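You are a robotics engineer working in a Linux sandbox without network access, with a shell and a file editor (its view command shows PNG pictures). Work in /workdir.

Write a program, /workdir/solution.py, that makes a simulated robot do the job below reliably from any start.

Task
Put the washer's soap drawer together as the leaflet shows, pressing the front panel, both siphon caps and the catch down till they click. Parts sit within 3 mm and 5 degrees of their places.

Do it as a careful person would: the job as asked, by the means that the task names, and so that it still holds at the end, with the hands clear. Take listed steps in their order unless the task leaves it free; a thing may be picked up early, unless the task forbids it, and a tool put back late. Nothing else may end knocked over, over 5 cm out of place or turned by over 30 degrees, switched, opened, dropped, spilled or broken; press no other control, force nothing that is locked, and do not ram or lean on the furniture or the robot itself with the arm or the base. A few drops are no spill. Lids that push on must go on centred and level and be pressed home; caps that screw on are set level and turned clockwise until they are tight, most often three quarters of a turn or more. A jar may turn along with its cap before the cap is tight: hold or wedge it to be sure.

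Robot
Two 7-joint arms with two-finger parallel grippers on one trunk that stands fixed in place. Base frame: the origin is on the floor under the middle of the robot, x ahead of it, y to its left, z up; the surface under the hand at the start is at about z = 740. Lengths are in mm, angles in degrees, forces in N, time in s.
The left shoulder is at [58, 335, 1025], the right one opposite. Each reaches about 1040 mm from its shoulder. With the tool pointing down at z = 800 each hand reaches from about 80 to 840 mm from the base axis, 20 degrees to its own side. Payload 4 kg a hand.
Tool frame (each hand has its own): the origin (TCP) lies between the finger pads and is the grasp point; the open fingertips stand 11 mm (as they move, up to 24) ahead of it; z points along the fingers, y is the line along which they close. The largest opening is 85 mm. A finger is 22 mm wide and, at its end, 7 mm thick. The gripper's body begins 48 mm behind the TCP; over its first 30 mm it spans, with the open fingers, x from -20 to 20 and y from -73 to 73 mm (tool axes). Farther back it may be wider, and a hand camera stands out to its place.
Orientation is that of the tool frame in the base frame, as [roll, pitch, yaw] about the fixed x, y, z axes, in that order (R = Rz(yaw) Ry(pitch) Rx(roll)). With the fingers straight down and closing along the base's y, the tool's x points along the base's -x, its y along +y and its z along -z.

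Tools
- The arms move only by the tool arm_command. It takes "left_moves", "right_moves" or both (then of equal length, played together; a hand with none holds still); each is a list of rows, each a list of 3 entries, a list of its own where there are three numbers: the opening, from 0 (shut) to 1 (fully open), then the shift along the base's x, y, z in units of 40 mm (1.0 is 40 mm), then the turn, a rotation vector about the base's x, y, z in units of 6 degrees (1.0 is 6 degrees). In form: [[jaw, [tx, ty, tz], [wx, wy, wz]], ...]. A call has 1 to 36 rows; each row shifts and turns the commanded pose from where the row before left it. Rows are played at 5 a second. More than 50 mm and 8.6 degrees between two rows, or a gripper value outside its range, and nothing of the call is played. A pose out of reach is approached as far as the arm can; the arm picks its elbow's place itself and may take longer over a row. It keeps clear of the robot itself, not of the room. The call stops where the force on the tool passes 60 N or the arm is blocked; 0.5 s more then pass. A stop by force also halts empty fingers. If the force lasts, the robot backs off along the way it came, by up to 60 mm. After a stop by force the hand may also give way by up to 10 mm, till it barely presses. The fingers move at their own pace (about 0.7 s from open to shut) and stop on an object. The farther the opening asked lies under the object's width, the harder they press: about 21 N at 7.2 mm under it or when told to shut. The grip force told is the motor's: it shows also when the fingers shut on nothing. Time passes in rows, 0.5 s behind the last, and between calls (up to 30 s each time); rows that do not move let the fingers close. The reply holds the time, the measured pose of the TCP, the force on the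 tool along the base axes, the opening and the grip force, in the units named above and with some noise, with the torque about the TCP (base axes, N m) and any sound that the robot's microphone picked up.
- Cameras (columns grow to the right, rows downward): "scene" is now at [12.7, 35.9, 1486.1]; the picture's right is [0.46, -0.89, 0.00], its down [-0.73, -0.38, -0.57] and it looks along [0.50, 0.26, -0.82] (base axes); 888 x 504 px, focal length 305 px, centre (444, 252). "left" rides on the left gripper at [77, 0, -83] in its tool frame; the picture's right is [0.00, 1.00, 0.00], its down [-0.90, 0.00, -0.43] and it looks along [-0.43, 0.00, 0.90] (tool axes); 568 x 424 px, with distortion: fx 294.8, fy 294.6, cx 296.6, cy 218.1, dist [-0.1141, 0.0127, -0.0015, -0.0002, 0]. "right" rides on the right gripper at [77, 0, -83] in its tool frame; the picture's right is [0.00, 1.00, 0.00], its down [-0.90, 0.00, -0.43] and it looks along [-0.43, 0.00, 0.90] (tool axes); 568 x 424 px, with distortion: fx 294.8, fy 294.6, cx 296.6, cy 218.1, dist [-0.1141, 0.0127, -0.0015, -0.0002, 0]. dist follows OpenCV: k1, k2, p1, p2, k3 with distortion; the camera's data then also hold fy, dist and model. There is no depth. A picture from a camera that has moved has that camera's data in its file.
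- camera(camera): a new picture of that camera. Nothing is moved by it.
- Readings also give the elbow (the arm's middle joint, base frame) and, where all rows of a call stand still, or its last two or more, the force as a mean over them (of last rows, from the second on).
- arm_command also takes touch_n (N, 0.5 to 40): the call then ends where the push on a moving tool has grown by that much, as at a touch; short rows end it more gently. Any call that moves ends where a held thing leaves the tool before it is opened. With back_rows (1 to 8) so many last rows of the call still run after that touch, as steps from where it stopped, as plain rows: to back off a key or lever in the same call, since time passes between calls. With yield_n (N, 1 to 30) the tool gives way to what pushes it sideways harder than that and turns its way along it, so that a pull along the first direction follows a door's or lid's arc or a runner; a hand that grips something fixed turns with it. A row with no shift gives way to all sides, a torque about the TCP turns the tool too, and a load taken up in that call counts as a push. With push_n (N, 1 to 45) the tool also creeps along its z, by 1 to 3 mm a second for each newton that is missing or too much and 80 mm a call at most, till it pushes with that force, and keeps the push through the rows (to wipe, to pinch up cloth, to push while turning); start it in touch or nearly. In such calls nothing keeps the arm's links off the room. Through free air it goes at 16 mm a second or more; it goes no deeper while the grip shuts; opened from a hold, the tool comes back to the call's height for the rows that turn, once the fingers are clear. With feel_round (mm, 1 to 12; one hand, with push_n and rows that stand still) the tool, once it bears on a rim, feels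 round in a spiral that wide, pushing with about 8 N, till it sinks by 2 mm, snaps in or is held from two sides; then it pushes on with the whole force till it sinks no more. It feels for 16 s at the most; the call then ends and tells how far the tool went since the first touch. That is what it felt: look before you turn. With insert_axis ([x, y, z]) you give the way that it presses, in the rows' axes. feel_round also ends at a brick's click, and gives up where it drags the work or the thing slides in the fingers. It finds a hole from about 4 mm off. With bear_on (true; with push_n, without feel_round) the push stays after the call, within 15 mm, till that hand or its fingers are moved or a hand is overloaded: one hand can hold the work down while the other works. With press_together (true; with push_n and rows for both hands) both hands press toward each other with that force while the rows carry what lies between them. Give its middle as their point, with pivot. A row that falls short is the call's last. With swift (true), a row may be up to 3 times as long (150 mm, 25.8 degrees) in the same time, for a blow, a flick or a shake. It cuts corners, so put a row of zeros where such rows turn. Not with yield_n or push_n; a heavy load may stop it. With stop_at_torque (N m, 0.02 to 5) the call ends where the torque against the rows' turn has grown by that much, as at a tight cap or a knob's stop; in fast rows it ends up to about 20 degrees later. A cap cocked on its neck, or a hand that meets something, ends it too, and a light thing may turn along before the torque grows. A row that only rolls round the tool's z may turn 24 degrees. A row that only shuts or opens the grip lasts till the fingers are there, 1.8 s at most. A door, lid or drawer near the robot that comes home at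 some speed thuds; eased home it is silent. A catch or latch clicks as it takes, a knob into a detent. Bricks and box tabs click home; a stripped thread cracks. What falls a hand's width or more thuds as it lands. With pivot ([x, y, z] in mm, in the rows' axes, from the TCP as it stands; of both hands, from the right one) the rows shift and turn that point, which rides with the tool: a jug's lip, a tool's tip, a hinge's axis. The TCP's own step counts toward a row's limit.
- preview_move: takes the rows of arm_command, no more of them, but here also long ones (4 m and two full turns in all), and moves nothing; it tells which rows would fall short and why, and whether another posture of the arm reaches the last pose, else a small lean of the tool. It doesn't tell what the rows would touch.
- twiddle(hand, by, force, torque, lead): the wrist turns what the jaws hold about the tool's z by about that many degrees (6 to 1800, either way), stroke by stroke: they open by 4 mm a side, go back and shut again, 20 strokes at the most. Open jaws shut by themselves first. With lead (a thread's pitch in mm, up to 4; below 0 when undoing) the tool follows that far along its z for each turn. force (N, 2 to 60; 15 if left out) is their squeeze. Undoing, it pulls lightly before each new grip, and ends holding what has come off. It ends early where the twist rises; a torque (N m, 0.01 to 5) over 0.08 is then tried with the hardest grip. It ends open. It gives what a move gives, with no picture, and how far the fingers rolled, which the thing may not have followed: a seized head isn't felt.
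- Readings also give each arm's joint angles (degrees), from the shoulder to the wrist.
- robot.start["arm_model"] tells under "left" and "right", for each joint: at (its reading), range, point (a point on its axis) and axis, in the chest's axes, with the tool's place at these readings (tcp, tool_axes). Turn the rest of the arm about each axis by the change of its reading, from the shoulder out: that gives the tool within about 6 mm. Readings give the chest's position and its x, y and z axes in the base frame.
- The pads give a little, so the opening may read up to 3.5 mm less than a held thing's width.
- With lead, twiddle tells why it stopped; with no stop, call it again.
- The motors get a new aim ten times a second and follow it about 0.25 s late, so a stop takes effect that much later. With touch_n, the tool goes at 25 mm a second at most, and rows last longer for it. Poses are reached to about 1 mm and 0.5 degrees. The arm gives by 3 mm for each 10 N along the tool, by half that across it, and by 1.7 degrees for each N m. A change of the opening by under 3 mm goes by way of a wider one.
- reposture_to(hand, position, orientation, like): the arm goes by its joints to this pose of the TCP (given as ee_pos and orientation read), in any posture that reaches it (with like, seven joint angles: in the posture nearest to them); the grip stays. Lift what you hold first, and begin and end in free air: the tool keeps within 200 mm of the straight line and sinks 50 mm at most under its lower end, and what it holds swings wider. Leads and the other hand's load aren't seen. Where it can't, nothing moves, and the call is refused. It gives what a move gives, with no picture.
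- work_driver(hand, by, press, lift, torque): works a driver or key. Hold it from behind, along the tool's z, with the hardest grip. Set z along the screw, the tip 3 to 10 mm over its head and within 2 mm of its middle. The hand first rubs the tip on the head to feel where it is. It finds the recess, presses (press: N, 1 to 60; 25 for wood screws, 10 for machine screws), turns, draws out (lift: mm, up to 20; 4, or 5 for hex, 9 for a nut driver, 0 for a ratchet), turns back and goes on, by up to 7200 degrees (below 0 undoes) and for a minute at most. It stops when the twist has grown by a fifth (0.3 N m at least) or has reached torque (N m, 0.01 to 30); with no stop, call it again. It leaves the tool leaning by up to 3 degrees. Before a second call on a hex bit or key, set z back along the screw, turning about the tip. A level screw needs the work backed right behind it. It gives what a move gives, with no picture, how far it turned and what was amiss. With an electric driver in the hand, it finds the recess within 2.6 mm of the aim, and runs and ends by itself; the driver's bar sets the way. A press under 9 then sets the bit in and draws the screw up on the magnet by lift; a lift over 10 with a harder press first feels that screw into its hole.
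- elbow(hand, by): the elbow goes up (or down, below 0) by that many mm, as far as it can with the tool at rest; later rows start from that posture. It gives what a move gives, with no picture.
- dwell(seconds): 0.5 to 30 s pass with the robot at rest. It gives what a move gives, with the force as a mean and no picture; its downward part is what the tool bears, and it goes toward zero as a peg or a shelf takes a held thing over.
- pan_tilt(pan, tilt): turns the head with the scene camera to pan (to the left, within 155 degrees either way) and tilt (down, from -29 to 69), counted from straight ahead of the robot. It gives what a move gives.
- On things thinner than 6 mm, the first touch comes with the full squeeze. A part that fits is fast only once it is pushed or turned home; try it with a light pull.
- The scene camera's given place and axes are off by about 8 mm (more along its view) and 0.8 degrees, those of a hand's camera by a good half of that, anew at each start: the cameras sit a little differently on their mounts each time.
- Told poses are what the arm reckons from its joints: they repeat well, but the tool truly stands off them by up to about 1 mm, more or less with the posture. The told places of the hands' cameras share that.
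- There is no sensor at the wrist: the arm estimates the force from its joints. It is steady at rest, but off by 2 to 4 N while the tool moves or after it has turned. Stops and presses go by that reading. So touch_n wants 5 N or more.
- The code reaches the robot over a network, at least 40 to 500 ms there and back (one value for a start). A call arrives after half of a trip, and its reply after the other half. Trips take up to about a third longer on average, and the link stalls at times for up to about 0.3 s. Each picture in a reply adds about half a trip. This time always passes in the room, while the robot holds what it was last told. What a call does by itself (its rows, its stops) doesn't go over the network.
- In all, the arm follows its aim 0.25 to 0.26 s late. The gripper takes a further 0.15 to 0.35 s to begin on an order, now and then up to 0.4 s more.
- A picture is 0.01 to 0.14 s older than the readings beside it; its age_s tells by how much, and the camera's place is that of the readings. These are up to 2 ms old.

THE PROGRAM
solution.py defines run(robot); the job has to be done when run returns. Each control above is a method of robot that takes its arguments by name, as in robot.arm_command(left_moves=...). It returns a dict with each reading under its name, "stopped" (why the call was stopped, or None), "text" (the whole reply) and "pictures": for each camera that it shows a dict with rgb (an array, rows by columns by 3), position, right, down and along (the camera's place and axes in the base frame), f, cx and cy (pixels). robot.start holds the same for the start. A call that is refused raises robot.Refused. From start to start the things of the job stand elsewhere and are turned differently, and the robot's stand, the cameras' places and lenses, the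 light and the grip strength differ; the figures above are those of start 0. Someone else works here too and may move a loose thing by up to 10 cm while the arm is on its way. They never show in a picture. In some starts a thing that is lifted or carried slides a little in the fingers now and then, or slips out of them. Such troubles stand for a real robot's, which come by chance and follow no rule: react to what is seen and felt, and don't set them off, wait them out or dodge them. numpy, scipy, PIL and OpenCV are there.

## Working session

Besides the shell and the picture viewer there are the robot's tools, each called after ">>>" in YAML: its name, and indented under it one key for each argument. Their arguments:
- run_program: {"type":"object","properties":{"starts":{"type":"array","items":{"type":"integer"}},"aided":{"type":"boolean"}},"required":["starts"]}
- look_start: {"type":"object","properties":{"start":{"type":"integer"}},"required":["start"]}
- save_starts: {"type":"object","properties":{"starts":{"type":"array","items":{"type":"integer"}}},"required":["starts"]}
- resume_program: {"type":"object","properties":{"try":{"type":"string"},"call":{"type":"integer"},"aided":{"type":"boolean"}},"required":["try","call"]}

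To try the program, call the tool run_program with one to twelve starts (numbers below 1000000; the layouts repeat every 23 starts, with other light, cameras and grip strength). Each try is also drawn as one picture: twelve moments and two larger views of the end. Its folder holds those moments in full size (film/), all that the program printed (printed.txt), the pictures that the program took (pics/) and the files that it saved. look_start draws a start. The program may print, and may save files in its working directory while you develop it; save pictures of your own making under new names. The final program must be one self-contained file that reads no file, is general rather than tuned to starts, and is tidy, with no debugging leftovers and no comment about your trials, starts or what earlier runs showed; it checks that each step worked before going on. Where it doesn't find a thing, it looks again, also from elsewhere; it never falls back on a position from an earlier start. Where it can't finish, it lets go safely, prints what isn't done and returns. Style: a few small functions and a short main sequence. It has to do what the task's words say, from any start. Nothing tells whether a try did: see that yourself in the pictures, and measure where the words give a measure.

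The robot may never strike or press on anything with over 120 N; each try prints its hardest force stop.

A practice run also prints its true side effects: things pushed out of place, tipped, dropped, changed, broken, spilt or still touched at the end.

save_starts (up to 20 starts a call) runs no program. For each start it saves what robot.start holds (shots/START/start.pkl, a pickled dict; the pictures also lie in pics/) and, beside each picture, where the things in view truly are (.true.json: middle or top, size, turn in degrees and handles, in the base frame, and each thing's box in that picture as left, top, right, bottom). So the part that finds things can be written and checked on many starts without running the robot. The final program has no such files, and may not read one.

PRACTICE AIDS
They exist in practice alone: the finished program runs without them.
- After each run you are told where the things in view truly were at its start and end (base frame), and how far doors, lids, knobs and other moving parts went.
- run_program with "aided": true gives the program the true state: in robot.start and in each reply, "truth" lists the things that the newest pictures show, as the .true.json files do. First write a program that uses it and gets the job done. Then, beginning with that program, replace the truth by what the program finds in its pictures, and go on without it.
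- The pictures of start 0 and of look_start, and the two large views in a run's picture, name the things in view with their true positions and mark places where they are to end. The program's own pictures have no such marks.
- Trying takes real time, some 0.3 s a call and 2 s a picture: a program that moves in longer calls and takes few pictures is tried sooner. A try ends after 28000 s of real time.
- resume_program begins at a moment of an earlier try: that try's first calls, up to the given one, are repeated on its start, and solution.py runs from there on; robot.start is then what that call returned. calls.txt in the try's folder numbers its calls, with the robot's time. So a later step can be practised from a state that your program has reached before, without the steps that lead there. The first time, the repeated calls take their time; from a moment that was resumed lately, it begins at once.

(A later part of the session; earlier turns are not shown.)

```bash
cd /workdir && cat src/p3_see.py
```

```text
# ---------------------------------------------------------------- pictures

CAMERA = shift(77, 0, -83) @ turn(y=-25.5) @ turn(z=90)
WOOD = (0.33, 0.37)
TINTS = {'wood': [WOOD, (0.25, 0.25), (0.35, 0.5), (0.2, 0.38)], 'white': [(0, 0)],
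         'orange': [(0.62, 1.1), (0.52, 0.58), (0.47, 0.36), (0.45, 0.78)], 'yellow': [(0.14, 1.3), (0.1, 0.78)],
         'blue': [(-0.5, -0.62), (-0.15, -0.4)], 'teal': [(-0.9, -0.04), (-0.5, 0.03)], 'green': [(-0.65, 0.65), (-0.3, 0.53)]}


def tint_of(rgb):
    logs = np.log(rgb + 4)
    return logs[..., :2] - logs[..., 1:]


def sample(image, pixels):
    pixels = pixels.astype(np.float32)
    return cv2.remap(image, pixels[..., 0], pixels[..., 1], cv2.INTER_LINEAR, borderMode=cv2.BORDER_REPLICATE)


class View:
    """A picture of a hand camera, with the hand as it stood."""

    def __init__(self, arm, picture):
        self.arm, self.tool, self.width = arm, arm.pose, arm.width
        self.rgb = picture['rgb'].astype(np.float32)
        self.size = np.array(self.rgb.shape[1::-1])
        self.lens = np.array([[picture['f'], 0, picture['cx']], [0, picture['fy'], picture['cy']], [0, 0, 1]])
        self.distortion = np.array(picture['dist'], float)

    @property
    def camera(self):
        return self.tool @ self.arm.mount

    def project(self, points, pose=np.eye(4)):
        """The pixels of points given in the frame of the pose; points out of sight land outside the picture."""
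        local = carry(inv(self.camera) @ pose, points)
        x, y = local[..., 0] / np.maximum(local[..., 2], 1.0), local[..., 1] / np.maximum(local[..., 2], 1.0)
        k1, k2, p1, p2 = self.distortion[:4]
        r2 = np.minimum(x * x + y * y, 2.5)
        scale = 1 + k1 * r2 + k2 * r2 * r2 + 2 * np.clip(p1 * y + p2 * x, -0.01, 0.01)
        return np.stack([x * scale + p2 * r2, y * scale + p1 * r2], -1) * self.lens.diagonal()[:2] + self.lens[:2, 2]

    def at_height(self, pixel, z):
        flat = cv2.undistortPoints(np.array([[pixel]], float), self.lens, self.distortion).ravel()
        eye, ray = self.camera[:3, 3], self.camera[:3, :3] @ [*flat, 1]
        return eye + ray * (z - eye[2]) / min(ray[2], -0.05)

    def frames(self, pixels):
        return (pixels > 4).all(-1) & (pixels < self.size - 5).all(-1)

    def shows(self, points, others=()):
        """Which points lie in the picture and are hidden neither by the hand nor by the other things."""
        seen, eye = self.frames(self.project(points)), self.camera[:3, 3]
        for boxes, pose in [(hand_boxes(self.width)[:8], self.tool)] + [(t.shape.solids, t.pose) for t in others]:
            back = inv(pose)
            seen[seen] = ~box_hides(boxes + [-1.2, 1.2] * 3, carry(back, points[seen]), carry(back, eye))
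        return seen

    def bare(self, points):
        """Whether only the table's wood shows at these points."""
        pixels = self.project(points)
        return self.frames(pixels).all() and sample(np.float32(self.colours['wood']), pixels[None]).mean() > 0.9

    def outline(self, hulls, pose):
        """The pixels that a shape covers."""
        mask = np.zeros(self.rgb.shape[:2], np.uint8)
        pixels = (np.clip(self.project(np.vstack(hulls), pose), -3000, 3000) * 8).round().astype(np.int32)
        for part in np.split(pixels, np.cumsum([len(hull) for hull in hulls])[:-1]):
            cv2.fillConvexPoly(mask, cv2.convexHull(part), 1, shift=3)
        return mask

    def covered(self, things):
        """The pixels that the fingers or these things cover."""
        mask = self.outline(box_corners(hand_boxes(self.width)[:8]), self.tool)
        for thing in things:
            mask |= self.outline(thing.shape.hulls, thing.pose)
        return cv2.dilate(mask, np.ones((5, 5))) > 0

    @cached_property
    def colours(self):
        """A mask for each colour, told by its tint and brightness beside those of the table's wood."""
        smooth = cv2.GaussianBlur(self.rgb, (0, 0), 0.7)
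        tint, light = tint_of(smooth) - np.float32(self.arm.cast), smooth.mean(2)
        nearest = np.argmin([np.min([(tint[..., 0] - a) ** 2 + (tint[..., 1] - b) ** 2 for a, b in tints], 0)
                             for tints in TINTS.values()], 0)
        masks = {colour: nearest == i for i, colour in enumerate(TINTS)}
        light /= np.median(light[masks['wood']]) if masks['wood'].any() else 100
        return masks | {'white': masks['white'] & (light > 0.8), 'grey': masks['white'] & (light < 1.3),
                        'orange': masks['orange'] & (light > 0.55)}


def colour_cast(views):
    """How far a camera's tints are off, from the wood that fills most of the table."""
    spots = np.array(list(itertools.product(range(420, 720, 8), range(-500, 500, 8), [TABLE])))
    tints = np.vstack([tint_of(sample(v.rgb, v.project(spots[v.shows(spots)])[None])[0]) for v in views])
    return np.median(tints[tints.sum(1) > np.percentile(tints.sum(1), 30)], 0) - WOOD


# ---------------------------------------------------------------- measuring by edges

STANDS_OUT = {'white': (0.3, 0.5, 0.9), 'yellow': (0.2, 0.8, -1), 'blue': (-0.8, -0.2, 1), 'orange': (1.2, -0.6, -0.6),
              'green': (-0.9, 1.4, -0.5), 'teal': (-1, 0.5, 0.5)}


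def probe(view, thing, pose, pivot, others, reach):
    """For each edge point in sight: how its pixel moves across the edge with each of the six ways to move
    about the pivot, how sharply the picture changes there, in half pixels from -reach to reach, and whether
    the point lies on an outline."""
    eye = carry(inv(pose), view.camera[:3, 3])
    points, along, inward = thing.shape.edges(eye)
    if thing.colour != 'white':
        inward[box_hides(thing.shape.boxes, points, eye, beyond=True)] = 0
    pixels = view.project(points, pose)
    tangent, inward = (view.project(points + 0.5 * way, pose) - pixels for way in (along, inward))
    length = np.linalg.norm(tangent, axis=1)
    keep = view.shows(carry(pose, points), others) & (length > 0.15)
    if not keep.any():
        return np.zeros((0, 6)), np.zeros((0, 4 * reach + 1)), np.zeros(0, bool)
    points, pixels, tangent = carry(inv(pivot) @ pose, points[keep]), pixels[keep], tangent[keep] / length[keep, None]
    normal = tangent[:, ::-1] * [-1, 1]
    slopes = [((view.project(points, pivot @ twist(0.01 * e)) - pixels) * normal).sum(1) / 0.01 for e in np.eye(6)]
    across = pixels[:, None] + np.arange(-reach - 0.5, reach + 0.6, 0.5)[:, None] * normal[:, None]
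    profile = sum(sample(view.rgb, across + k * tangent[:, None]) for k in (-1, 0, 1)) / 3
    change, side = profile[:, 2:] - profile[:, :-2], np.sign((inward[keep] * normal).sum(1))[:, None]
    if thing.colour not in STANDS_OUT:
        return np.transpose(slopes), np.linalg.norm(change, axis=2) * np.where(side, 1.0, 0.5), side[:, 0] != 0
    change = change @ STANDS_OUT[thing.colour]
    return np.transpose(slopes), np.where(side, np.maximum(change * side, 0), 0.4 * abs(change)), side[:, 0] != 0


def best_try(slopes, worth, leeway):
    """Of many small moves within the leeway, the one that lays the most edge points on edges."""
    rng, best = np.random.default_rng(0), np.zeros(6)
    stride = 1 + len(slopes) // 700
    slopes, worth = slopes[::stride], worth[::stride]
    for spread, count in ((1, 4000), (0.3, 800), (0.1, 300)):
        tries = np.vstack([best, best + rng.uniform(-spread, spread, (count, 6)) * leeway])
        columns = np.clip(2 * slopes @ tries.T + worth.shape[1] / 2, 0, worth.shape[1] - 1).astype(int)
        best = tries[np.take_along_axis(worth, columns, 1).sum(0).argmax()]
    return best


def nearest_edges(sharpness, reach):
    """For each edge point the offset to the likeliest edge, and how far that edge is to be trusted."""
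    before, here, after = sharpness[:, :-2], sharpness[:, 1:-1], sharpness[:, 2:]
    steps = np.arange(-reach + 0.5, reach, 0.5)
    worth = ((here >= before) & (here > after)) * np.sqrt(here) * np.exp(-(steps / reach) ** 2 * 1.4)
    pick = np.arange(len(here)), worth.argmax(1)
    offset = steps[pick[1]] + 0.25 * (before - after)[pick] / np.minimum(before - 2 * here + after, -1e-6)[pick]
    trust = (worth[pick] > 0) * np.clip((here[pick] - 3) / 10, 0, 1)
    return np.where(trust > 0, offset, 0), trust


def fit(thing, pose, views, others, leeway, pivot=None):
    """The pose that lays the thing's edges on those in the views, and the share of its outlines that then match.
    The leeway (three turns, three shifts) is how far the given pose may be off about the pivot."""
    pivot = shift(*carry(pose, thing.shape.middle)) if pivot is None else pivot
    leeway, moved, match = np.array(leeway, float), np.zeros(6), 0.0
    for reach in (20, 3, 2, 2, 2):
        now = pivot @ twist(moved)
        probes = [probe(view, thing, now @ inv(pivot) @ pose, now, others, reach) for view in views]
        slopes, sharpness, outline = (np.concatenate(column) for column in zip(*probes))
        if outline.sum() < 12:
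            return pose, 0.0
        if reach == 20:
            moved = best_try(slopes, sharpness / (sharpness + 15) * np.where(outline, 1, 0.5)[:, None], leeway)
            continue
        offset, trust = nearest_edges(sharpness, reach)
        match = np.mean((trust * (abs(offset) < 0.5 + 0.3 * np.linalg.norm(slopes[:, 3:], axis=1)))[outline])
        weight = trust * np.where(outline, 2, 0.7) / (1 + (offset / (0.3 * reach)) ** 2) ** 2 * min(1, 300 / len(trust))
        step = np.linalg.solve(slopes.T @ (slopes * weight[:, None]) + np.diag(leeway ** -2.0),
                               slopes.T @ (weight * offset) - moved / leeway ** 2)
        moved = untwist(twist(moved) @ twist(step))
    return pivot @ twist(moved) @ inv(pivot) @ pose, match


def calibrate(arm, body, views, others):
    """Corrects the camera's place on the hand, so that the body stands still on the table in all views."""
    start = body.pose

    def misfit(p, sights):
        arm.mount = CAMERA @ twist(p[:6])
        body.pose = shift(*start[:2, 3] + p[6:8], TABLE) @ turn(z=yaw_of(start) + p[8])
        gaps = [(view.project(points, body.pose) - pixels).ravel() for view, points, pixels in sights]
        return np.concatenate([gap / np.sqrt(len(gap)) for gap in gaps] + [0.1 * p[:6] / [0.5, 0.5, 0.5, 4, 4, 6]])

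    for leeway in ([0.7, 0.7, 2.5, 11, 11, 12], [0.5, 0.5, 1.5, 6, 6, 6], [0.3, 0.3, 0.7, 3, 3, 3]):
        sights = []
        for view in views:
            pose, match = fit(body, body.pose, [view], others, leeway)
            points = body.shape.creases[0][::5]
            points = points[view.shows(carry(pose, points))]
            if match > 0.7 and len(points) > 100:
                sights.append((view, points, view.project(points, pose)))
        error = np.linalg.norm(misfit(least_squares(misfit, np.zeros(9), args=(sights,)).x, sights))
    return len(sights) >= 3 and error < 0.6 * np.sqrt(len(sights))


# ---------------------------------------------------------------- finding

Found = namedtuple('Found', 'score pose play')
FLIPS = [UPRIGHT, (0, 0, 180), (180, 0, 0), (0, 180, 0)]


def rim_pattern(shape, yaw, cell):
    """The tops of the body's walls from above, as bright lines."""
    pattern = np.zeros((141, 141), np.float32)
    for hull in shape.hulls:
        if hull[:, 2].max() == RIM:
            corners = (carry(turn(z=yaw), hull)[:, 1::-1] / cell + 70) * 8
            cv2.fillConvexPoly(pattern, cv2.convexHull(corners.round().astype(np.int32)), 1, shift=3)
    return cv2.GaussianBlur(pattern, (0, 0), 1.0) - cv2.GaussianBlur(pattern, (0, 0), 3.0)


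def guess_body(body, views):
    """Seeks the pattern of the body's walls in each view, redrawn as seen from straight above."""
    cell, guesses = 2.0, []
    grid = np.stack(np.meshgrid(np.arange(250, 1020, cell), np.arange(-460, 500, cell), TABLE + RIM, indexing='ij'), -1)[:, :, 0]
    patterns = {yaw: rim_pattern(body.shape, yaw, cell) for yaw in range(0, 360, 3)}
    for view in views:
        light, pixels = np.log(view.rgb[..., 2] + 10), view.project(grid)
        plan = sample(light, pixels)
        clear = view.frames(pixels) * (1 - sample(np.float32(view.covered([])), pixels))
        ridges = np.clip(plan - cv2.medianBlur(plan, 5), 0, 0.15) * clear * sample(np.float32(view.colours['white']), pixels)
        for yaw, pattern in patterns.items():
            _, score, _, (column, row) = cv2.minMaxLoc(cv2.matchTemplate(np.float32(ridges), pattern, cv2.TM_CCORR))
            guesses.append((score, view, shift(*grid[row + 70, column + 70] - [0, 0, RIM]) @ turn(z=yaw)))
    return max(guesses, key=lambda guess: guess[0])[1:]


def find_edge(views):
    """Where the table begins: at the sharpest step from the pale floor to the wood."""
    xs, darker = np.arange(260, 520, 3.0), 0
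    grid = np.stack(np.meshgrid(xs, np.arange(-550, 551, 10), TABLE, indexing='ij'), -1)[:, :, 0]
    for view in views:
        pixels = view.project(grid)
        light, seen = sample(np.log(view.rgb[..., 2] + 10), pixels), view.frames(pixels)
        darker = darker + (np.clip(light[:-2] - light[2:], 0, 0.3) * seen[:-2] * seen[2:]).sum(1)
    return xs[1 + darker.argmax()]


def find_leaflet(views, others):
    """The pose at which the sheet is white and the table in front of it and beside it is not."""
    sheet = [(x, 0.454 * s, 0.891 * s) for x in range(-200, 201, 20) for s in (8, 25, 60, 100, 150)]
    around = [(x, y, 0) for x in range(-200, 201, 20) for y in (-8, -25)]
    around += [(x, 0.454 * s, 0.891 * s) for x in (-245, -220, 220, 245) for s in range(0, 120, 15)]
    points, signs = np.array(sheet + around), np.r_[np.ones(len(sheet)), -np.ones(len(around))]
    votes = [np.pad(np.float32(1.0 * v.colours['white'] - v.colours['wood'])[1:-1, 1:-1], 1) * ~v.covered(others) for v in views]

    def pose_of(p):
        return shift(p[0], p[1], TABLE) @ turn(z=p[2])

    def misfit(p):
        return -sum(sample(vote, view.project(points, pose_of(p))[None])[0] @ signs for view, vote in zip(views, votes))

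    return pose_of(differential_evolution(misfit, [(600, 1050), (-400, 400), (-125, -55)], seed=0, polish=False).x)


def overlap(hulls, pose, sights):
    """How well the shape's outline and the patches of its colour agree, from 0 to 1."""
    both = either = 0
    for view, patch, hidden in sights:
        if view.frames(view.project(hulls[0].mean(0), pose)):
            outline = view.outline(hulls, pose)
            x, y, w, h = cv2.boundingRect(outline)
            pad = 4 + min(w, h) // 3
            near = np.s_[max(y - pad, 0):y + h + pad, max(x - pad, 0):x + w + pad]
            outline = outline[near] > 0
            both += (outline & patch[near]).sum()
            either += (outline | patch[near]).sum() - 0.85 * (outline & hidden[near]).sum()
    return both / max(either, 1)


def sights_of(part, views, others):
    """For each view the patches of the part's colour, and the pixels where it could be hidden."""
    pale = [thing for thing in others if thing.colour in (part.colour, 'white')]
    alike = [thing for thing in pale if thing.colour == part.colour or thing.name == 'leaflet']
    for view in views:
        patch = view.colours[part.colour] & ~view.covered(alike if part.astray and part.colour != 'grey' else pale)
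        yield view, patch, ~patch & (view.covered(pale) | view.colours['teal'] | view.colours['green'])


def guess_poses(scene, part, sights, hulls, rests, lifts):
    """For each patch, rest and height the likeliest (x, y, yaw, height, lean about x, lean about y)."""
    for (view, patch, _), rest, lift in itertools.product(sights, rests, lifts):
        _, _, sizes, middles = cv2.connectedComponentsWithStats(np.uint8(patch))
        height = carry(part.resting(0, 0, turn(*rest), lift), np.vstack(hulls))[:, 2].mean()
        for area, middle in [(area, middle) for area, middle in zip(sizes[1:, 4], middles[1:]) if area > 30]:
            x, y, _ = view.at_height(middle, height)
            expected = max(1, view.outline(hulls, part.resting(x, y, turn(*rest), lift)).sum())
            if scene.edge < x < 1100 and abs(y) < 620 and 0.2 < area / expected < 4:
                yield [(rest, np.array([x, y, yaw, lift, 0, 0])) for yaw in range(0, 360, 15)]


def search(scene, part, views, rests, lifts, play, flips):
    """The pose that best explains the patches of the part's colour and then its edges."""
    others, free = scene.others(part), 6 if play is PERCHED else 3
    sights = list(sights_of(part, views, others))
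    hulls = [np.maximum(hull, [-np.inf, -np.inf, 20 if play is LEANING else 0]) for hull in part.shape.hulls]

    def pose_of(rest, p, flip=UPRIGHT):
        return part.resting(p[0], p[1], turn(z=p[2]) @ turn(*p[4:]) @ turn(*rest) @ turn(*flip), abs(p[3]))

    def misfit(guess):
        return -overlap(hulls, pose_of(*guess), sights)

    def refined(guess):
        rest, p = guess
        result = minimize(lambda q: misfit((rest, np.r_[q, p[free:]])), p[:free], method='Nelder-Mead', options=dict(
            initial_simplex=p[:free] + np.eye(free + 1, free) * 1.5 * (free + 2), xatol=0.3, fatol=0.005))
        for flip in flips:
            pose = pose_of(rest, np.r_[result.x, p[free:]], flip)
            around = others + [make_holder(level(pose))] * (play is LEANING)
            lean, height = play if play is PERCHED else FLAT
            pose, match = fit(part, pose, views, around, [2 * lean, 2 * lean, 3, 5, 5, 2 * height])
            yield Found(-result.fun * match, pose, play)

    guesses = sorted((min(turned, key=misfit) for turned in guess_poses(scene, part, sights, hulls, rests, lifts)), key=misfit)
    return best_of(found for guess in guesses[:2 + 2 * len(rests)] for found in refined(guess))


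def best_of(finds):
    return max(finds, key=lambda found: found.score, default=Found(0.0, None, FLAT))


def find_standing(scene, part, views):
    return search(scene, part, views, [UPRIGHT], [part.foot], LEANING if part.foot else FLAT, FLIPS[:2])


def find_fallen(scene, part, views):
    """Seeks the part standing, lying on the table, and lying anyhow in or on other things; the plainer
    explanation wins unless another fits clearly better."""
    rests = part.rests[:3]
    finds = [find_standing(scene, part, views), search(scene, part, views, rests, [0], FLAT, FLIPS),
             search(scene, part, views, {UPRIGHT, *rests}, [4, 30, 56], PERCHED, FLIPS)]
    return best_of(found._replace(score=found.score * bias) for found, bias in zip(finds, (1.08, 1.0, 0.9)))
```

```bash
cd /workdir && cat src/p4_arms.py src/p5_plan.py
```

```text
# ---------------------------------------------------------------- the arms

ELBOW_UP = [-15, 18, -38, 81, 11, 85, 148]


class Trouble(Exception):
    """A step did not work out."""


def tool_pose(point, yaw, tilt=0.0):
    """Fingers down; at yaw 0 the camera is on the robot's side, and a tilt above 0 lifts it."""
    return shift(*point) @ turn(z=yaw) @ turn(y=tilt) @ DOWN


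def steps(start, goal, stride=40.0, spin=0.0):
    """Even steps from one pose to another, which turn by the spin about the vertical on the way."""
    rest = untwist(inv(start) @ turn(z=-spin) @ goal)[:3]
    count = int(max(np.linalg.norm((goal - start)[:3, 3]) / stride, (np.linalg.norm(rest) + abs(spin)) / 8) + 0.999)
    poses = [turn(z=spin * t) @ start @ turn(*rest * t) for t in np.linspace(0, 1, count + 1)[1:]]
    for pose, point in zip(poses, np.linspace(start[:3, 3], goal[:3, 3], count + 1)[1:]):
        pose[:3, 3] = point
    return poses


class Arm:
    def __init__(self, robot, side):
        self.robot, self.side, self.sign = robot, side, 1 if side == 'left' else -1
        self.shoulder = np.add(robot.start['chest position'], robot.start['arm_model'][side]['point'][1])
        self.rest = tool_pose((400, 520 * self.sign, 1020), 75 * self.sign)
        self.mount, self.cast, self.calibrated = CAMERA, np.zeros(2), False
        self.load, self.span, self.hold, self.taken, self.clicked = None, 0.0, None, None, False
        self.note(robot.start)
        self.opening = min(self.width, 85.0)

    def note(self, reply):
        self.pose = shift(*reply[f'{self.side}_ee_pos'])
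        self.pose[:3, :3] = Rotation.from_euler('xyz', reply[f'{self.side}_orientation'], degrees=True).as_matrix()
        self.width = max(0.0, reply[f'{self.side}_gripper_width'])
        self.force = np.array(reply[f'{self.side}_contact_force'], float)
        for sound in re.findall('snap|click|pop', (reply.get('text') or '').partition('heard')[2]):
            self.clicked = sound != 'pop'
        if self.load:
            self.load.pose = self.pose @ self.hold
        return reply

    def look(self):
        return View(self, self.robot.camera(camera=self.side)['pictures'][self.side])

    def wrist(self, tools):
        """With the elbow up: how far the arm is stretched, the wrist's bend, and its roll from mid-range."""
        stretch = tools[..., :3, 3] - 309 * tools[..., :3, 2] - self.shoulder
        length = np.linalg.norm(stretch, axis=-1, keepdims=True)
        ahead = stretch / length
        up = np.cross(ahead, np.cross([0, 0.3 * self.sign, 1], ahead))
        cosine = np.clip((length ** 2 + 314 ** 2 - 421 ** 2) / (2 * 314 * length), -1, 1)
        forearm = ahead * cosine - up / np.linalg.norm(up, axis=-1, keepdims=True) * np.sqrt(1 - cosine ** 2)
        x, y, z = (forearm[..., None] * tools[..., :3, :3]).sum(-2).T
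        return length[..., 0], np.degrees(np.arccos(np.clip(z, -1, 1))), np.degrees(np.arctan2(y, x))

    def reaches(self, tools, slack=0.0):
        length, bend, roll = self.wrist(tools)
        return (abs(length - 520) < 200 + slack) & (abs(bend - 62.5) < 42.5 + slack) & (abs(roll) < 156 + slack)

    def drawn_in(self, tool, by):
        toward = (self.shoulder - carry(tool, [0, 0, -309]))[:2]
        return shift(*toward / np.linalg.norm(toward) * by) @ tool

    def bulk(self):
        """The boxes of the hand and of its load, each with its pose in the tool frame."""
        load = [(self.load.shape.solids, self.hold)] if self.load else []
        return [(hand_boxes(max(self.opening, self.width)), np.eye(4))] + load

    def follow(self, poses, **options):
        """Plays the poses as rows, from where the tool stands."""
        rows = []
        for last, pose in zip([self.pose] + poses, poses):
            rows.append([self.opening / 85, ((pose - last)[:3, 3] / 40).tolist(), (untwist(pose @ inv(last))[:3] / 6).tolist()])
        for first in range(0, len(rows), 36):
            reply = self.note(self.robot.arm_command(**{f'{self.side}_moves': rows[first:first + 36]}, **options))
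            if self.load and (self.width < self.span - 2.5 or 'left the tool' in (reply['stopped'] or '')):
                part, self.load = self.load, None
                part.astray = True
                raise Trouble(f'the {part.name} slipped out of the fingers')
            if reply['stopped']:
                break
        return reply

    def move(self, goal, stride=40.0, **options):
        return self.follow(steps(self.pose, goal, stride) + [goal], **options)

    def grip(self, opening):
        self.opening = float(np.clip(opening, 0, 85))
        return self.follow([self.pose] * 2)


# ---------------------------------------------------------------- planning

Plan = namedtuple('Plan', 'cost arm width hold goal direct')
REGRASP = 35.0


def lowest(bulk, tool):
    return min(carry(tool @ pose, box_corners(boxes))[..., 2].min() for boxes, pose in bulk)


def clearance(bulk, tool, points):
    """The least distance, up to 30, from the boxes that ride with the tool to the points."""
    gaps = [30.0]
    for boxes, pose in bulk:
        local = carry(inv(tool @ pose), points)
        near = (local > boxes[:, 0::2].min(0) - 30).all(1) & (local < boxes[:, 1::2].max(0) + 30).all(1)
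        gaps.append(box_distance(boxes, local[near]).min(initial=30))
    return min(gaps)


def overhead(bulk, tool, ceiling):
    """The pose raised until the hand and its load are over the ceiling."""
    return shift(z=max(0.0, ceiling - lowest(bulk, tool))) @ tool


def route(scene, arm, bulk, start, goal, ceiling, slack):
    """Poses that lead up, over the parts and round the leaflet, and down to the goal; None if there are none."""
    leaflet = scene.clutter(*scene.others(scene.leaflet))
    ends = [overhead(bulk, tool, ceiling) for tool in (start, goal)]
    short = wrap(yaw_of(goal @ DOWN) - yaw_of(start @ DOWN))
    for upright, by, spin in itertools.product((0, 1), (0, 40, 100, 180, 260), (short, short - np.copysign(360, short))):
        turning = [tool_pose(tool[:3, 3], yaw_of(tool @ DOWN)) for tool in ends] if upright else ends
        first, last = (arm.drawn_in(tool, np.clip(arm.wrist(tool)[0] - 450, 0, by)) for tool in turning)
        middle = steps(ends[0], first) + steps(first, last, 35, spin) + steps(last, ends[1]) + ends[1:]
        middle = [overhead(bulk, tool, ceiling) for tool in middle]
        if arm.reaches(np.array(middle), 6 + slack).all() and all(clearance(bulk, t, leaflet) > 12 - slack for t in middle):
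            return steps(start, ends[0]) + middle[:-1] + steps(ends[1], goal) + [goal] * 2
    return None


def travel(scene, arm, goal):
    routes = (route(scene, arm, arm.bulk(), arm.pose, goal, scene.ceiling(), slack) for slack in (0, 4, 8))
    poses = next(filter(None, routes), None)
    if poses is None:
        raise Trouble(f'the {arm.side} hand finds no way')
    stopped = arm.follow(poses)['stopped']
    if stopped:
        raise Trouble(stopped)


def strain(arm, tools, depths, ceiling, slack):
    """How awkward it is to work at each of these poses, where the hand comes down to that depth, and to
    get there from above; infinite where the arm can't."""
    above = tools.copy()
    above[:, 2, 3] += np.maximum(50, ceiling - depths)
    lean = np.degrees(np.arccos(np.clip(-tools[:, 2, 2], -1, 1)))
    length, _, roll = arm.wrist(tools)
    cost = lean / 2 + np.clip([(length - 600) / 30, (abs(roll) - 110) / 15, -arm.sign * tools[:, 1, 3] / 50], 0, None).sum(0)
    able = arm.reaches(tools, slack) & arm.reaches(above, slack + 6) & (lean < 67 + slack) & (depths > TABLE - 2 - slack / 2)
    return np.where(able, cost, np.inf)


def fingers_fit(tool, width, points, ceiling, margin):
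    """Whether the opened hand has room at this pose and on its way down to it."""
    hand = [(hand_boxes(min(width + GAP, 85)), np.eye(4))]
    rises = np.arange(0, max(ceiling - lowest(hand, tool), 1), 15)
    return all(clearance(hand, shift(z=z) @ tool, points) > margin for z in rises)


def cheapest_way(efforts, costs, starts, goal):
    """From the effort of each grasp at each place: the cost of the best way from one of the starts to the
    goal, and its legs as (grasp, from, to)."""
    to_go = np.where(np.arange(len(efforts)) == goal, 0.0, np.inf)
    for _ in range(4):
        arrivals = efforts + to_go[:, None]
        departures = efforts + arrivals.min(0) + costs + REGRASP
        to_go[goal + 1:] = departures[goal + 1:].min(1, initial=np.inf)
    place = starts[departures[starts].min(1).argmin()]
    total, legs = departures[place].min() - REGRASP, []
    while total < np.inf and place != goal:
        grasp = departures[place].argmin()
        legs.append((grasp, place, arrivals[:, grasp].argmin()))
        place = legs[-1][2]
    return total, legs


def plan_move(scene, thing, start, goal, stops=(), limit=np.inf):
    """The first leg of the easiest way that takes the thing to the goal, if need be set down and grasped anew
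    at some of the stops; None if there is none under the limit. A thing in hand stays in that hand at first."""
    holder, turns = scene.holding(thing), [turn(z=yaw) for yaw in thing.turns]
    ways = [(arm, *grasp) for arm in scene.arms for grasp in thing.grasps]
    fresh = len(ways)
    if holder:
        ways += [(holder, 0, holder.span - 4, t @ inv(holder.hold)) for t in turns]
    places = [start @ t for t in turns] + [goal] + list(stops)
    arms, costs, widths, tools = (np.array(column) for column in zip(*ways))
    corners = np.array([carry(tool, box_corners(hand_boxes(width)).reshape(-1, 3)) for tool, width in zip(tools, widths)])
    slack, ceiling, points = 4.0 * (np.arange(len(ways)) >= fresh), scene.ceiling(thing), scene.clutter(thing)
    efforts = np.full((len(places), len(ways)), np.inf)
    for (i, place), arm in itertools.product(enumerate(places), scene.arms):
        k = (arms == arm) & (tools[:, :3, 2] @ place[2, :3] < -0.3)
        efforts[i, k] = strain(arm, place @ tools[k], (corners[k] @ place[2, :3]).min(1) + place[2, 3], ceiling, slack[k])
    efforts[len(turns) + 1:] += np.array([min(lean_of(stop), 15) for stop in stops]).reshape(-1, 1)
    if holder:
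        efforts[:len(turns)] = np.where(slack > 0, 0, np.inf)

    @cache
    def has_space(k, i):
        own = carry(places[i], thing.shape.skin[:0 if slack[k] else None])
        return fingers_fit(places[i] @ tools[k], widths[k], np.vstack([points, own]),
                           max(ceiling, own[:, 2].max(initial=0)), 1.5 - slack[k] / 2)

    @cache
    def has_way(k, i, j=None):
        """Whether the hand gets with the thing from place i to place j, or else to its rest."""
        bulk = [(hand_boxes(widths[k] + GAP), np.eye(4)), (thing.shape.solids, inv(tools[k]))]
        first = holder.pose if slack[k] and i < len(turns) else places[i] @ tools[k]
        return route(scene, arms[k], bulk, first, arms[k].rest if j is None else places[j] @ tools[k], ceiling, slack[k])

    def flaws(legs):
        ends = [(i, k) for k, *ends in legs for i in ends if not (holder and i < len(turns))]
        yield from ((i, k) for i, k in ends if not has_space(k, i))
        yield from ((i, k) for i, k in ends if thing in scene.parts and not has_way(k, i))
        yield from ((j if j > len(turns) else i, k) for k, i, j in legs if not has_way(k, i, j))

    for _ in range(1500):
        cost, legs = cheapest_way(efforts, costs, np.arange(len(turns)), len(turns))
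        flaw = next(flaws(legs), None) if cost < limit else None
        if cost >= limit:
            break
        if flaw is None:
            k, i, j = legs[0]
            hold = holder.hold if holder else inv(places[i] @ tools[k]) @ start
            return Plan(cost, arms[k], widths[k], hold, places[j] @ tools[k] @ hold, len(legs) == 1)
        efforts[flaw] = np.inf
    return None


def has_room(thing, pose, points, margin):
    return clearance([(thing.shape.solids, np.eye(4))], pose, points) > margin


def free_stops(scene, part):
    """Poses on bare table, in each of the ways that the part can lie."""
    rng, points = np.random.default_rng(0), scene.clutter(part)
    for rest in part.rests:
        places = rng.uniform((scene.edge + 60, -400, 0), (720, 400, 360), (1500, 3))
        poses = (part.resting(x, y, turn(z=yaw) @ turn(*rest) @ turn(z=rng.choice(part.turns))) for x, y, yaw in places)
        yield from itertools.islice((pose for pose in poses if is_free(scene, part, pose, points)), 240 // len(part.rests))


def is_free(scene, part, pose, points):
    middle = carry(pose, part.shape.middle)
    ground = ((carry(pose, part.shape.skin) - middle) * 1.2 + middle) * [1, 1, 0] + [0, 0, TABLE]
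    return (ground[:, 0].min() > scene.edge + 30 and has_room(part, pose, points, 25)
            and any(view.bare(ground) for view in scene.views))


def next_move(scene, part):
    """The plan for the part's way to its seat: straight there, unless setting it down first is much easier."""
    direct = plan_move(scene, part, part.pose, scene.seat(part))
    if direct and (direct.cost < REGRASP + 10 or scene.holding(part)):
        return direct
    limit = direct.cost if direct else np.inf
    return plan_move(scene, part, part.pose, scene.seat(part), list(free_stops(scene, part)), limit) or direct


def lookouts(scene, arm, target, distance):
    """Poses from which the hand's camera faces the target, as (roll of the wrist, tilt, pose)."""
    points, bulk = scene.clutter(arm.load), arm.bulk()
    for yaw, tilt in itertools.product(range(0, 360, 20), (15, 0, -15, 30, 45, -30)):
        tool = tool_pose(target, yaw, tilt) @ shift(0.3 * distance - 77, 0, 83 - 0.95 * distance)
        if arm.reaches(tool) and lowest(bulk, tool) > scene.ceiling() and clearance(bulk, tool, points) > 25:
            yield arm.wrist(tool)[2], tilt, tool
```

```bash
cd /workdir && cat src/p6_steps.py
```

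```text
# ---------------------------------------------------------------- looking round

NEAR_AND_FAR = [(470, 245, 1090, 8, 0), (690, 245, 1080, 8, -8)]
ELSEWHERE = [(620, 450, 1060, 50, 0), (560, 130, 1100, -20, -4)]


def apart(thing, pose, other):
    """How far the thing's middle is shifted from one pose to the other, and by how many degrees it is turned."""
    angle = min(np.linalg.norm(untwist(inv(pose) @ other @ turn(z=yaw))[:3]) for yaw in thing.turns)
    if len(thing.turns) > 4:
        angle = lean_of(inv(pose) @ other)
    return np.linalg.norm(carry(pose, thing.shape.middle) - carry(other, thing.shape.middle)), angle


def park(scene, arm):
    if np.linalg.norm((arm.pose - arm.rest)[:3, 3]) > 20:
        travel(scene, arm, arm.rest)


def take_turn(scene, arm):
    """Gets the other arm out of the way."""
    for other in scene.arms:
        if other is not arm:
            park(scene, other)


def get_ready(scene, arm):
    """Brings the arm into the posture with the elbow up."""
    for x, y, z in ((470, 250, 1090), (450, 350, 1090), (400, 300, 1150)):
        pose = tool_pose((x, y * arm.sign, z), 10 * arm.sign)
        angles = Rotation.from_matrix(pose[:3, :3]).as_euler('xyz', degrees=True)
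        with suppress(scene.robot.Refused):
            return arm.note(scene.robot.reposture_to(hand=arm.side, position=pose[:3, 3].tolist(),
                                                     orientation=angles.tolist(), like=ELBOW_UP))
    raise Trouble(f'the {arm.side} arm cannot get into its posture')


def draw_back(scene, arm):
    """Opens empty fingers and lifts the hand clear, also of a part that may have fallen."""
    if not arm.load and arm.opening == 0:
        arm.grip(arm.width + GAP)
    arm.move(overhead(arm.bulk(), arm.pose, scene.ceiling() + 20), 8)


def overview(scene, thorough):
    """Views of the whole table from both hands."""
    views, stations = [], NEAR_AND_FAR + ELSEWHERE * thorough
    for arm in sorted(scene.arms, key=lambda arm: arm.sign * arm.pose[1, 3]):
        arm.opening = 0.0 if arm.load else 85.0
        for x, y, z, yaw, tilt in stations:
            if y < 200:
                take_turn(scene, arm)
            travel(scene, arm, tool_pose((x, y * arm.sign, z), yaw * arm.sign, tilt))
            views.append(arm.look())
        arm.cast = colour_cast(views[-len(stations):])
        if thorough:
            park(scene, arm)
    return views


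def close_ups(scene, target, distance, arm=None):
    """Views of the target from three sides."""
    ways = {a: list(lookouts(scene, a, target, distance)) for a in ([arm] if arm else scene.arms)}
    arm, views = max(ways, key=lambda a: len(ways[a])), []
    if not ways[arm]:
        raise Trouble('no camera gets there')
    take_turn(scene, arm)
    arm.opening = 0.0 if arm.load else 85.0
    for roll in np.array([140, 50, -40]) * arm.sign:
        travel(scene, arm, min(ways[arm], key=lambda way: abs(way[0] - roll) + 2 * abs(way[1] - 12))[2])
        views.append(arm.look())
    return views


def locate_body(scene, views):
    """Each guess is tried with the seated parts where they would then be."""
    body, fits = scene.body, []
    view, pose = guess_body(body, views)
    for guess in [pose, pose @ turn(z=180)] + ([] if body.pose is None else [level(body.pose)]):
        scene.place(body, guess)
        fits.append(fit(body, guess, [view], scene.seated(), [0.5, 0.5, 3, 6, 6, 5]))
    pose, match = max(fits, key=lambda f: f[1])
    scene.place(body, pose)
    if match < 0.6:
        raise Trouble('the drawer body is not found')


def locate_parts(scene, views):
    loose = [part for part in scene.parts if not part.seated and not scene.holding(part)]
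    for part in loose:
        part.pose = None
    for part in sorted(loose, key=lambda part: (part.astray, -part.shape.radius)):
        found = seek(scene, part, views) if part.astray else find_standing(scene, part, views)
        if found.score > 0.22:
            part.pose, part.play = found.pose, found.play
    plates = [part.pose for part in loose if part.pose is not None and part.play is LEANING]
    known = scene.holder.pose is not None
    if len(plates) == 2 or plates and not (known and np.linalg.norm((plates[0] - scene.holder.pose)[:2, 3]) < 28):
        scene.holder.pose = shift(*np.mean(plates, 0)[:2, 3], TABLE) @ turn(z=yaw_of(plates[0]))


def seek(scene, part, views):
    """Looks closely for a part that may have fallen: where its colour shows, else into the body."""
    found, middle = find_fallen(scene, part, views), carry(scene.body.pose, [0, 0, 40])
    for _ in range(3):
        target = carry(found.pose, part.shape.middle) if found.score > 0.05 else middle
        part.pose = found.pose
        close = close_ups(scene, target, 170 + 0.6 * part.shape.radius if found.score > 0.05 else 260)
        found = find_fallen(scene, part, close)
        if found.score > 0.4 and np.linalg.norm(carry(found.pose, part.shape.middle) - target) < 50:
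            break
    part.pose = None
    return found


def survey(scene, thorough):
    for arm in scene.arms:
        draw_back(scene, arm)
    views = overview(scene, thorough)
    scene.edge = find_edge(views)
    locate_body(scene, views)
    scene.leaflet.pose = find_leaflet(views, [scene.body])
    for arm in [arm for arm in scene.arms[::-1] if not arm.calibrated]:
        close = close_ups(scene, carry(scene.body.pose, [0, 0, 40]), 260, arm)
        arm.calibrated = calibrate(arm, scene.body, close + [v for v in views if v.arm is arm], [scene.leaflet])
        if not arm.calibrated:
            raise Trouble('the drawer body is not seen clearly')
        scene.leaflet.pose = find_leaflet(views, [scene.body])
    locate_parts(scene, views)
    scene.views = views


def confirm(scene, thing, view, play, least):
    """Measures a thing where it was last seen."""
    lean, height = thing.play
    pose, match = fit(thing, thing.pose, [view], scene.others(thing), [lean, lean, play, play, play, height])
    if match < least:
        raise Trouble(f'the {thing.name} is not where it was')
    scene.place(thing, pose)


def measure_body(scene, views):
    body = scene.body
    pose, match = fit(body, level(body.pose), views, scene.others(body), [0.15, 0.15, 1.5, 3, 3, 1])
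    if match < 0.5:
        pose, match = fit(body, level(body.pose), views, scene.others(body), [0.15, 0.15, 4, 9, 9, 1])
    if match < 0.5:
        raise Trouble('the drawer body is not where it was')
    scene.place(body, pose)


def measure_hold(arm, view):
    """Finds how the part sits in the fingers; it is taken to sit as before unless it has clearly slid."""
    part, pads = arm.load, view.tool @ shift(z=15)
    pose, match = fit(part, view.tool @ arm.taken, [view], [], [0.5, 1.0, 0.6, 1.2, 1.0, 0.5], pads)
    for play, least in ((1, 0.0), (2, 0.65)):
        slid, better = fit(part, pose, [view], [], [0.5, 12 * play, 0.6, 6 * play, 1.0, 8 * play], pads)
        if better > max(match + 0.1 * play, least) and max(apart(part, pose, slid)) > 2:
            pose, match, arm.taken = slid, better, inv(view.tool) @ slid
    arm.hold, part.pose = inv(view.tool) @ pose, pose


# ---------------------------------------------------------------- picking up and setting down

def come_over(scene, arm, tool):
    take_turn(scene, arm)
    travel(scene, arm, overhead(arm.bulk(), tool, scene.ceiling()))


def take(scene, thing, plan):
    arm = plan.arm
    arm.opening = min(plan.width + GAP, 85)
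    come_over(scene, arm, shift(z=35) @ thing.pose @ inv(plan.hold))
    confirm(scene, thing, arm.look(), 5, 0.45)
    tool = thing.pose @ inv(plan.hold)
    for height, stride, force in ((25, 40, 25), (0, 4, 10)):
        if arm.move(shift(z=height) @ tool, stride, touch_n=force)['stopped'] and (arm.pose - tool)[2, 3] > 2.5:
            raise Trouble(f'the fingers met something at the {thing.name}')
    if np.ptp(carry(thing.pose, thing.shape.corners)[:, 2]) < 6:
        arm.move(shift(z=-9) @ tool, 1.5, touch_n=6)
        arm.move(shift(z=(finger_reach(arm.width) - finger_reach(plan.width)) * tool[2, 2]) @ arm.pose)
    confirm(scene, thing, arm.look(), 2, 0.3)
    arm.grip(0)
    if abs(arm.width - plan.width) > 2:
        raise Trouble(f'the fingers missed the {thing.name}')
    arm.load, arm.span = thing, arm.width
    arm.hold = arm.taken = inv(arm.pose) @ thing.pose


def pick_up(scene, part, plan):
    take(scene, part, plan)
    plan.arm.move(shift(z=35) @ plan.arm.pose, 10)
    measure_hold(plan.arm, plan.arm.look())


def let_go(arm):
    """Eases any push, opens the fingers and lifts them away."""
    arm.load = None
    if arm.force[2] > 4:
        arm.move(shift(z=0.3 * arm.force[2]) @ arm.pose)
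    arm.grip(arm.width + GAP)
    arm.move(shift(z=50) @ arm.pose, 10)


def set_down(scene, arm, goal):
    part = arm.load
    come_over(scene, arm, goal @ inv(arm.hold))
    measure_hold(arm, arm.look())
    arm.move(shift(z=12) @ goal @ inv(arm.hold), 15, touch_n=15)
    measure_hold(arm, arm.look())
    arm.move(shift(z=-4) @ goal @ inv(arm.hold), 1.5, touch_n=7)
    let_go(arm)
    part.pose, part.play, part.astray = goal, FLAT, lean_of(goal) > 1


def set_aside(scene, arm):
    """Sets the part in hand down on the table, if there is a way to."""
    part = arm.load
    plan = next(filter(None, (plan_move(scene, part, part.pose, stop) for stop in free_stops(scene, part))), None)
    if plan:
        set_down(scene, arm, plan.goal)


def seat_in_reach(scene, part, cost, margin):
    """Whether the part has room in its seat, and a hand can work there at less than this cost."""
    seat, loose = scene.seat(part), scene.clutter(part, scene.body, *scene.seated())
    return has_room(part, seat, loose, margin) and plan_move(scene, part, seat, seat, limit=cost)


def body_suits(scene, part, pose):
    """Whether, with the body at this pose, there is room round the part and its seat is in easy reach."""
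    start = scene.body.pose
    scene.place(scene.body, pose)
    suits = has_room(part, part.pose, carry(pose, scene.body.shape.skin), 29) and seat_in_reach(scene, part, 22, 8)
    scene.place(scene.body, start)
    return suits


def slide_body(scene, part):
    """Slides the body by as little as it takes to make it suit the part."""
    body, start, loose = scene.body, scene.body.pose, scene.clutter(scene.body, *scene.seated())
    margin = min(4, clearance([(body.shape.solids, np.eye(4))], start, loose) - 0.5)
    moves = itertools.product(range(40, -141, -20), range(-80, 81, 20), range(-75, 76, 25))
    for x, y, yaw in [] if body_suits(scene, part, start) else sorted(moves, key=np.linalg.norm):
        goal = shift(x, y) @ level(start) @ turn(z=yaw)
        if goal[0, 3] > scene.edge + 100 and all(has_room(body, pose, loose, margin) for pose in steps(start, goal, 10)):
            if plan := body_suits(scene, part, goal) and plan_move(scene, body, start, goal):
                take(scene, body, plan)
                plan.arm.move(goal @ inv(plan.arm.hold), 4, touch_n=25)
                return let_go(plan.arm)
    raise Trouble(f'no hand can bring the {part.name} to its place')


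# ---------------------------------------------------------------- putting in

def line_up(scene, arm, seat):
    """Measures the part and the body in one picture; gives the tool's pose with the part in its seat."""
    view = arm.look()
    measure_hold(arm, view)
    measure_body(scene, [view])
    return scene.body.pose @ seat @ inv(arm.hold)


def lower(scene, arm, seat):
    """Lowers the part until it touches; gives how far over its seat it then is."""
    part = arm.load
    for height in (8, 5, 3):
        arm.move(shift(z=part.stroke + height) @ line_up(scene, arm, seat), 8)
    home = line_up(scene, arm, seat)
    if not arm.move(shift(z=part.stroke - 5) @ home, 1, touch_n=7)['stopped']:
        arm.move(home @ arm.hold @ shift(0, part.nudge, -4) @ inv(arm.hold), 1.5, touch_n=8)
    return (arm.pose - home)[2, 3]


def press_home(scene, part, arm, seat):
    """Presses the part down with the shut fingertips and feels that it is home. A part that clicks is pressed
    harder and harder until it has; if it is down and gives no more, it had clicked before."""
    tool, top = scene.body.pose @ seat @ inv(arm.hold), [0, 0, part.shape.corners[:, 2].max()]
    tip = min(carry(tool, [(x, 0, finger_reach(0)) for x in (0, -11, 11)]), key=lambda point: round(point[2] - tool[2, 3]))
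    arm.opening = 0.0
    come_over(scene, arm, shift(*carry(scene.seat(part), top) - tip) @ shift(z=part.stroke) @ tool)
    measure_body(scene, [arm.look()])
    home = shift(*carry(scene.seat(part), top) - tip) @ tool
    arm.move(shift(z=part.stroke) @ home, 8)
    for force in (18, 28, 40) if part.clicks else (8,):
        arm.move(shift(z=-force) @ home, 1.5, touch_n=force)
        height = (arm.pose - home)[2, 3] + 0.3 * arm.force[2]
        if arm.clicked and height < 4:
            break
    arm.move(shift(z=50) @ arm.pose, 10)
    if height > (4 if arm.clicked else 2):
        part.astray = True
        raise Trouble(f'the {part.name} does not go home')


def insert(scene, arm, goal):
    """Puts the part into its seat; where it catches on the way, it is lifted and tried a little aside."""
    part, seat = arm.load, inv(scene.body.pose) @ goal
    come_over(scene, arm, goal @ inv(arm.hold))
    for aside in ((0, 0), (0, 0), (0, 0.9), (0, -0.9), (0.9, 0), (-0.9, 0)):
        arm.clicked = False
        height = lower(scene, arm, seat @ shift(*aside))
        if height < (part.stroke - 7 if part.clicks else part.stroke / 3):
            let_go(arm)
            if part.clicks or height > 2:
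                press_home(scene, part, arm, seat)
            part.seated = True
            return check_seats(scene, [part], [arm.look()])
        arm.move(shift(z=part.stroke + 8 - height) @ arm.pose, 5)
    set_aside(scene, arm)
    part.astray = True
    raise Trouble(f'the {part.name} does not go in')


def check_seats(scene, parts, views):
    """Makes sure that the parts which only lie in their seats are seen there."""
    measure_body(scene, views)
    for part in [part for part in parts if not part.clicks]:
        pose, match = fit(part, part.pose, views, scene.others(part), [2, 2, 3, 7, 7, 1])
        distance, angle = apart(part, part.pose, pose)
        if match < 0.15 or distance > 5 or angle > 6:
            part.seated, part.astray = False, True
            raise Trouble(f'the {part.name} is not seen in its place')


def has_entered(scene, part):
    """Whether a part that is not in hand is in its seat, or so far on its way that a press will do."""
    x, y, z = carry(inv(scene.seat(part)) @ part.pose, part.shape.middle) - part.shape.middle
    upright = apart(part, scene.seat(part), part.pose)[1] < (8 if part.clicks else 4)
    return upright and np.hypot(x, y) < (4.5 if part.clicks else 2.5) and z < (part.stroke - 4 if part.clicks else 2.5)


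def finish_entered(scene, part):
    if part.clicks:
        plan = plan_move(scene, part, scene.seat(part), scene.seat(part))
        if plan is None:
            raise Trouble(f'no hand reaches the {part.name}')
        plan.arm.hold, plan.arm.clicked = plan.hold, False
        press_home(scene, part, plan.arm, inv(scene.body.pose) @ plan.goal)
    part.seated = True


# ---------------------------------------------------------------- the job

def advance(scene, part):
    """Does the next thing that brings the part nearer to its seat."""
    if part.pose is None:
        part.astray = True
        raise Trouble(f'the {part.name} is not found')
    if scene.holding(part):
        plan = next_move(scene, part)
        if plan is None:
            set_aside(scene, scene.holding(part))
            raise Trouble(f'the {part.name} cannot be put in as it is held')
        (insert if plan.direct else set_down)(scene, plan.arm, plan.goal)
    elif has_entered(scene, part):
        finish_entered(scene, part)
    elif plan := seat_in_reach(scene, part, 50, 2.5) and next_move(scene, part):
        pick_up(scene, part, plan)
    else:
        scene.views = []
        slide_body(scene, part)


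def assemble(scene):
    """Works on the first part that is missing and looks the drawer over at the end. After any trouble the
    table is surveyed anew, from more sides if the trouble stays."""
    troubles = Counter()
    for _ in range(150):
        part = next((part for part in scene.parts if not part.seated), None)
        try:
            if not scene.views:
                survey(scene, troubles[part] > 1)
            elif part:
                advance(scene, part)
            else:
                return check_seats(scene, scene.parts, close_ups(scene, carry(scene.body.pose, [0, 0, 50]), 260))
        except Trouble as trouble:
            troubles[part] += 1
            if troubles[part] == 10:
                raise
            print(f'Looking again: {trouble}')
            scene.views = []
            if part and troubles[part] > 2:
                part.astray = True
    raise Trouble('the work does not come to an end')


def clear_hand(scene, arm):
    """Sets down what the hand still holds and takes the hand away."""
    with suppress(Trouble):
        draw_back(scene, arm)
        if arm.load:
            set_aside(scene, arm)
    with suppress(Trouble):
        if arm.load:
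            arm.move(shift(z=TABLE - 3 - lowest(arm.bulk(), arm.pose)) @ arm.pose, 3, touch_n=7)
            let_go(arm)
    with suppress(Trouble):
        park(scene, arm)


def run(robot):
    scene = Scene(robot)
    try:
        for arm in scene.arms:
            get_ready(scene, arm)
        assemble(scene)
    except (Trouble, robot.Refused) as trouble:
        missing = ', '.join(part.name for part in scene.parts if not part.seated) or 'the last check'
        print(f'Stopped because {trouble}. Not done: {missing}.')
    for arm in sorted(scene.arms, key=lambda arm: not arm.load):
        clear_hand(scene, arm)
```

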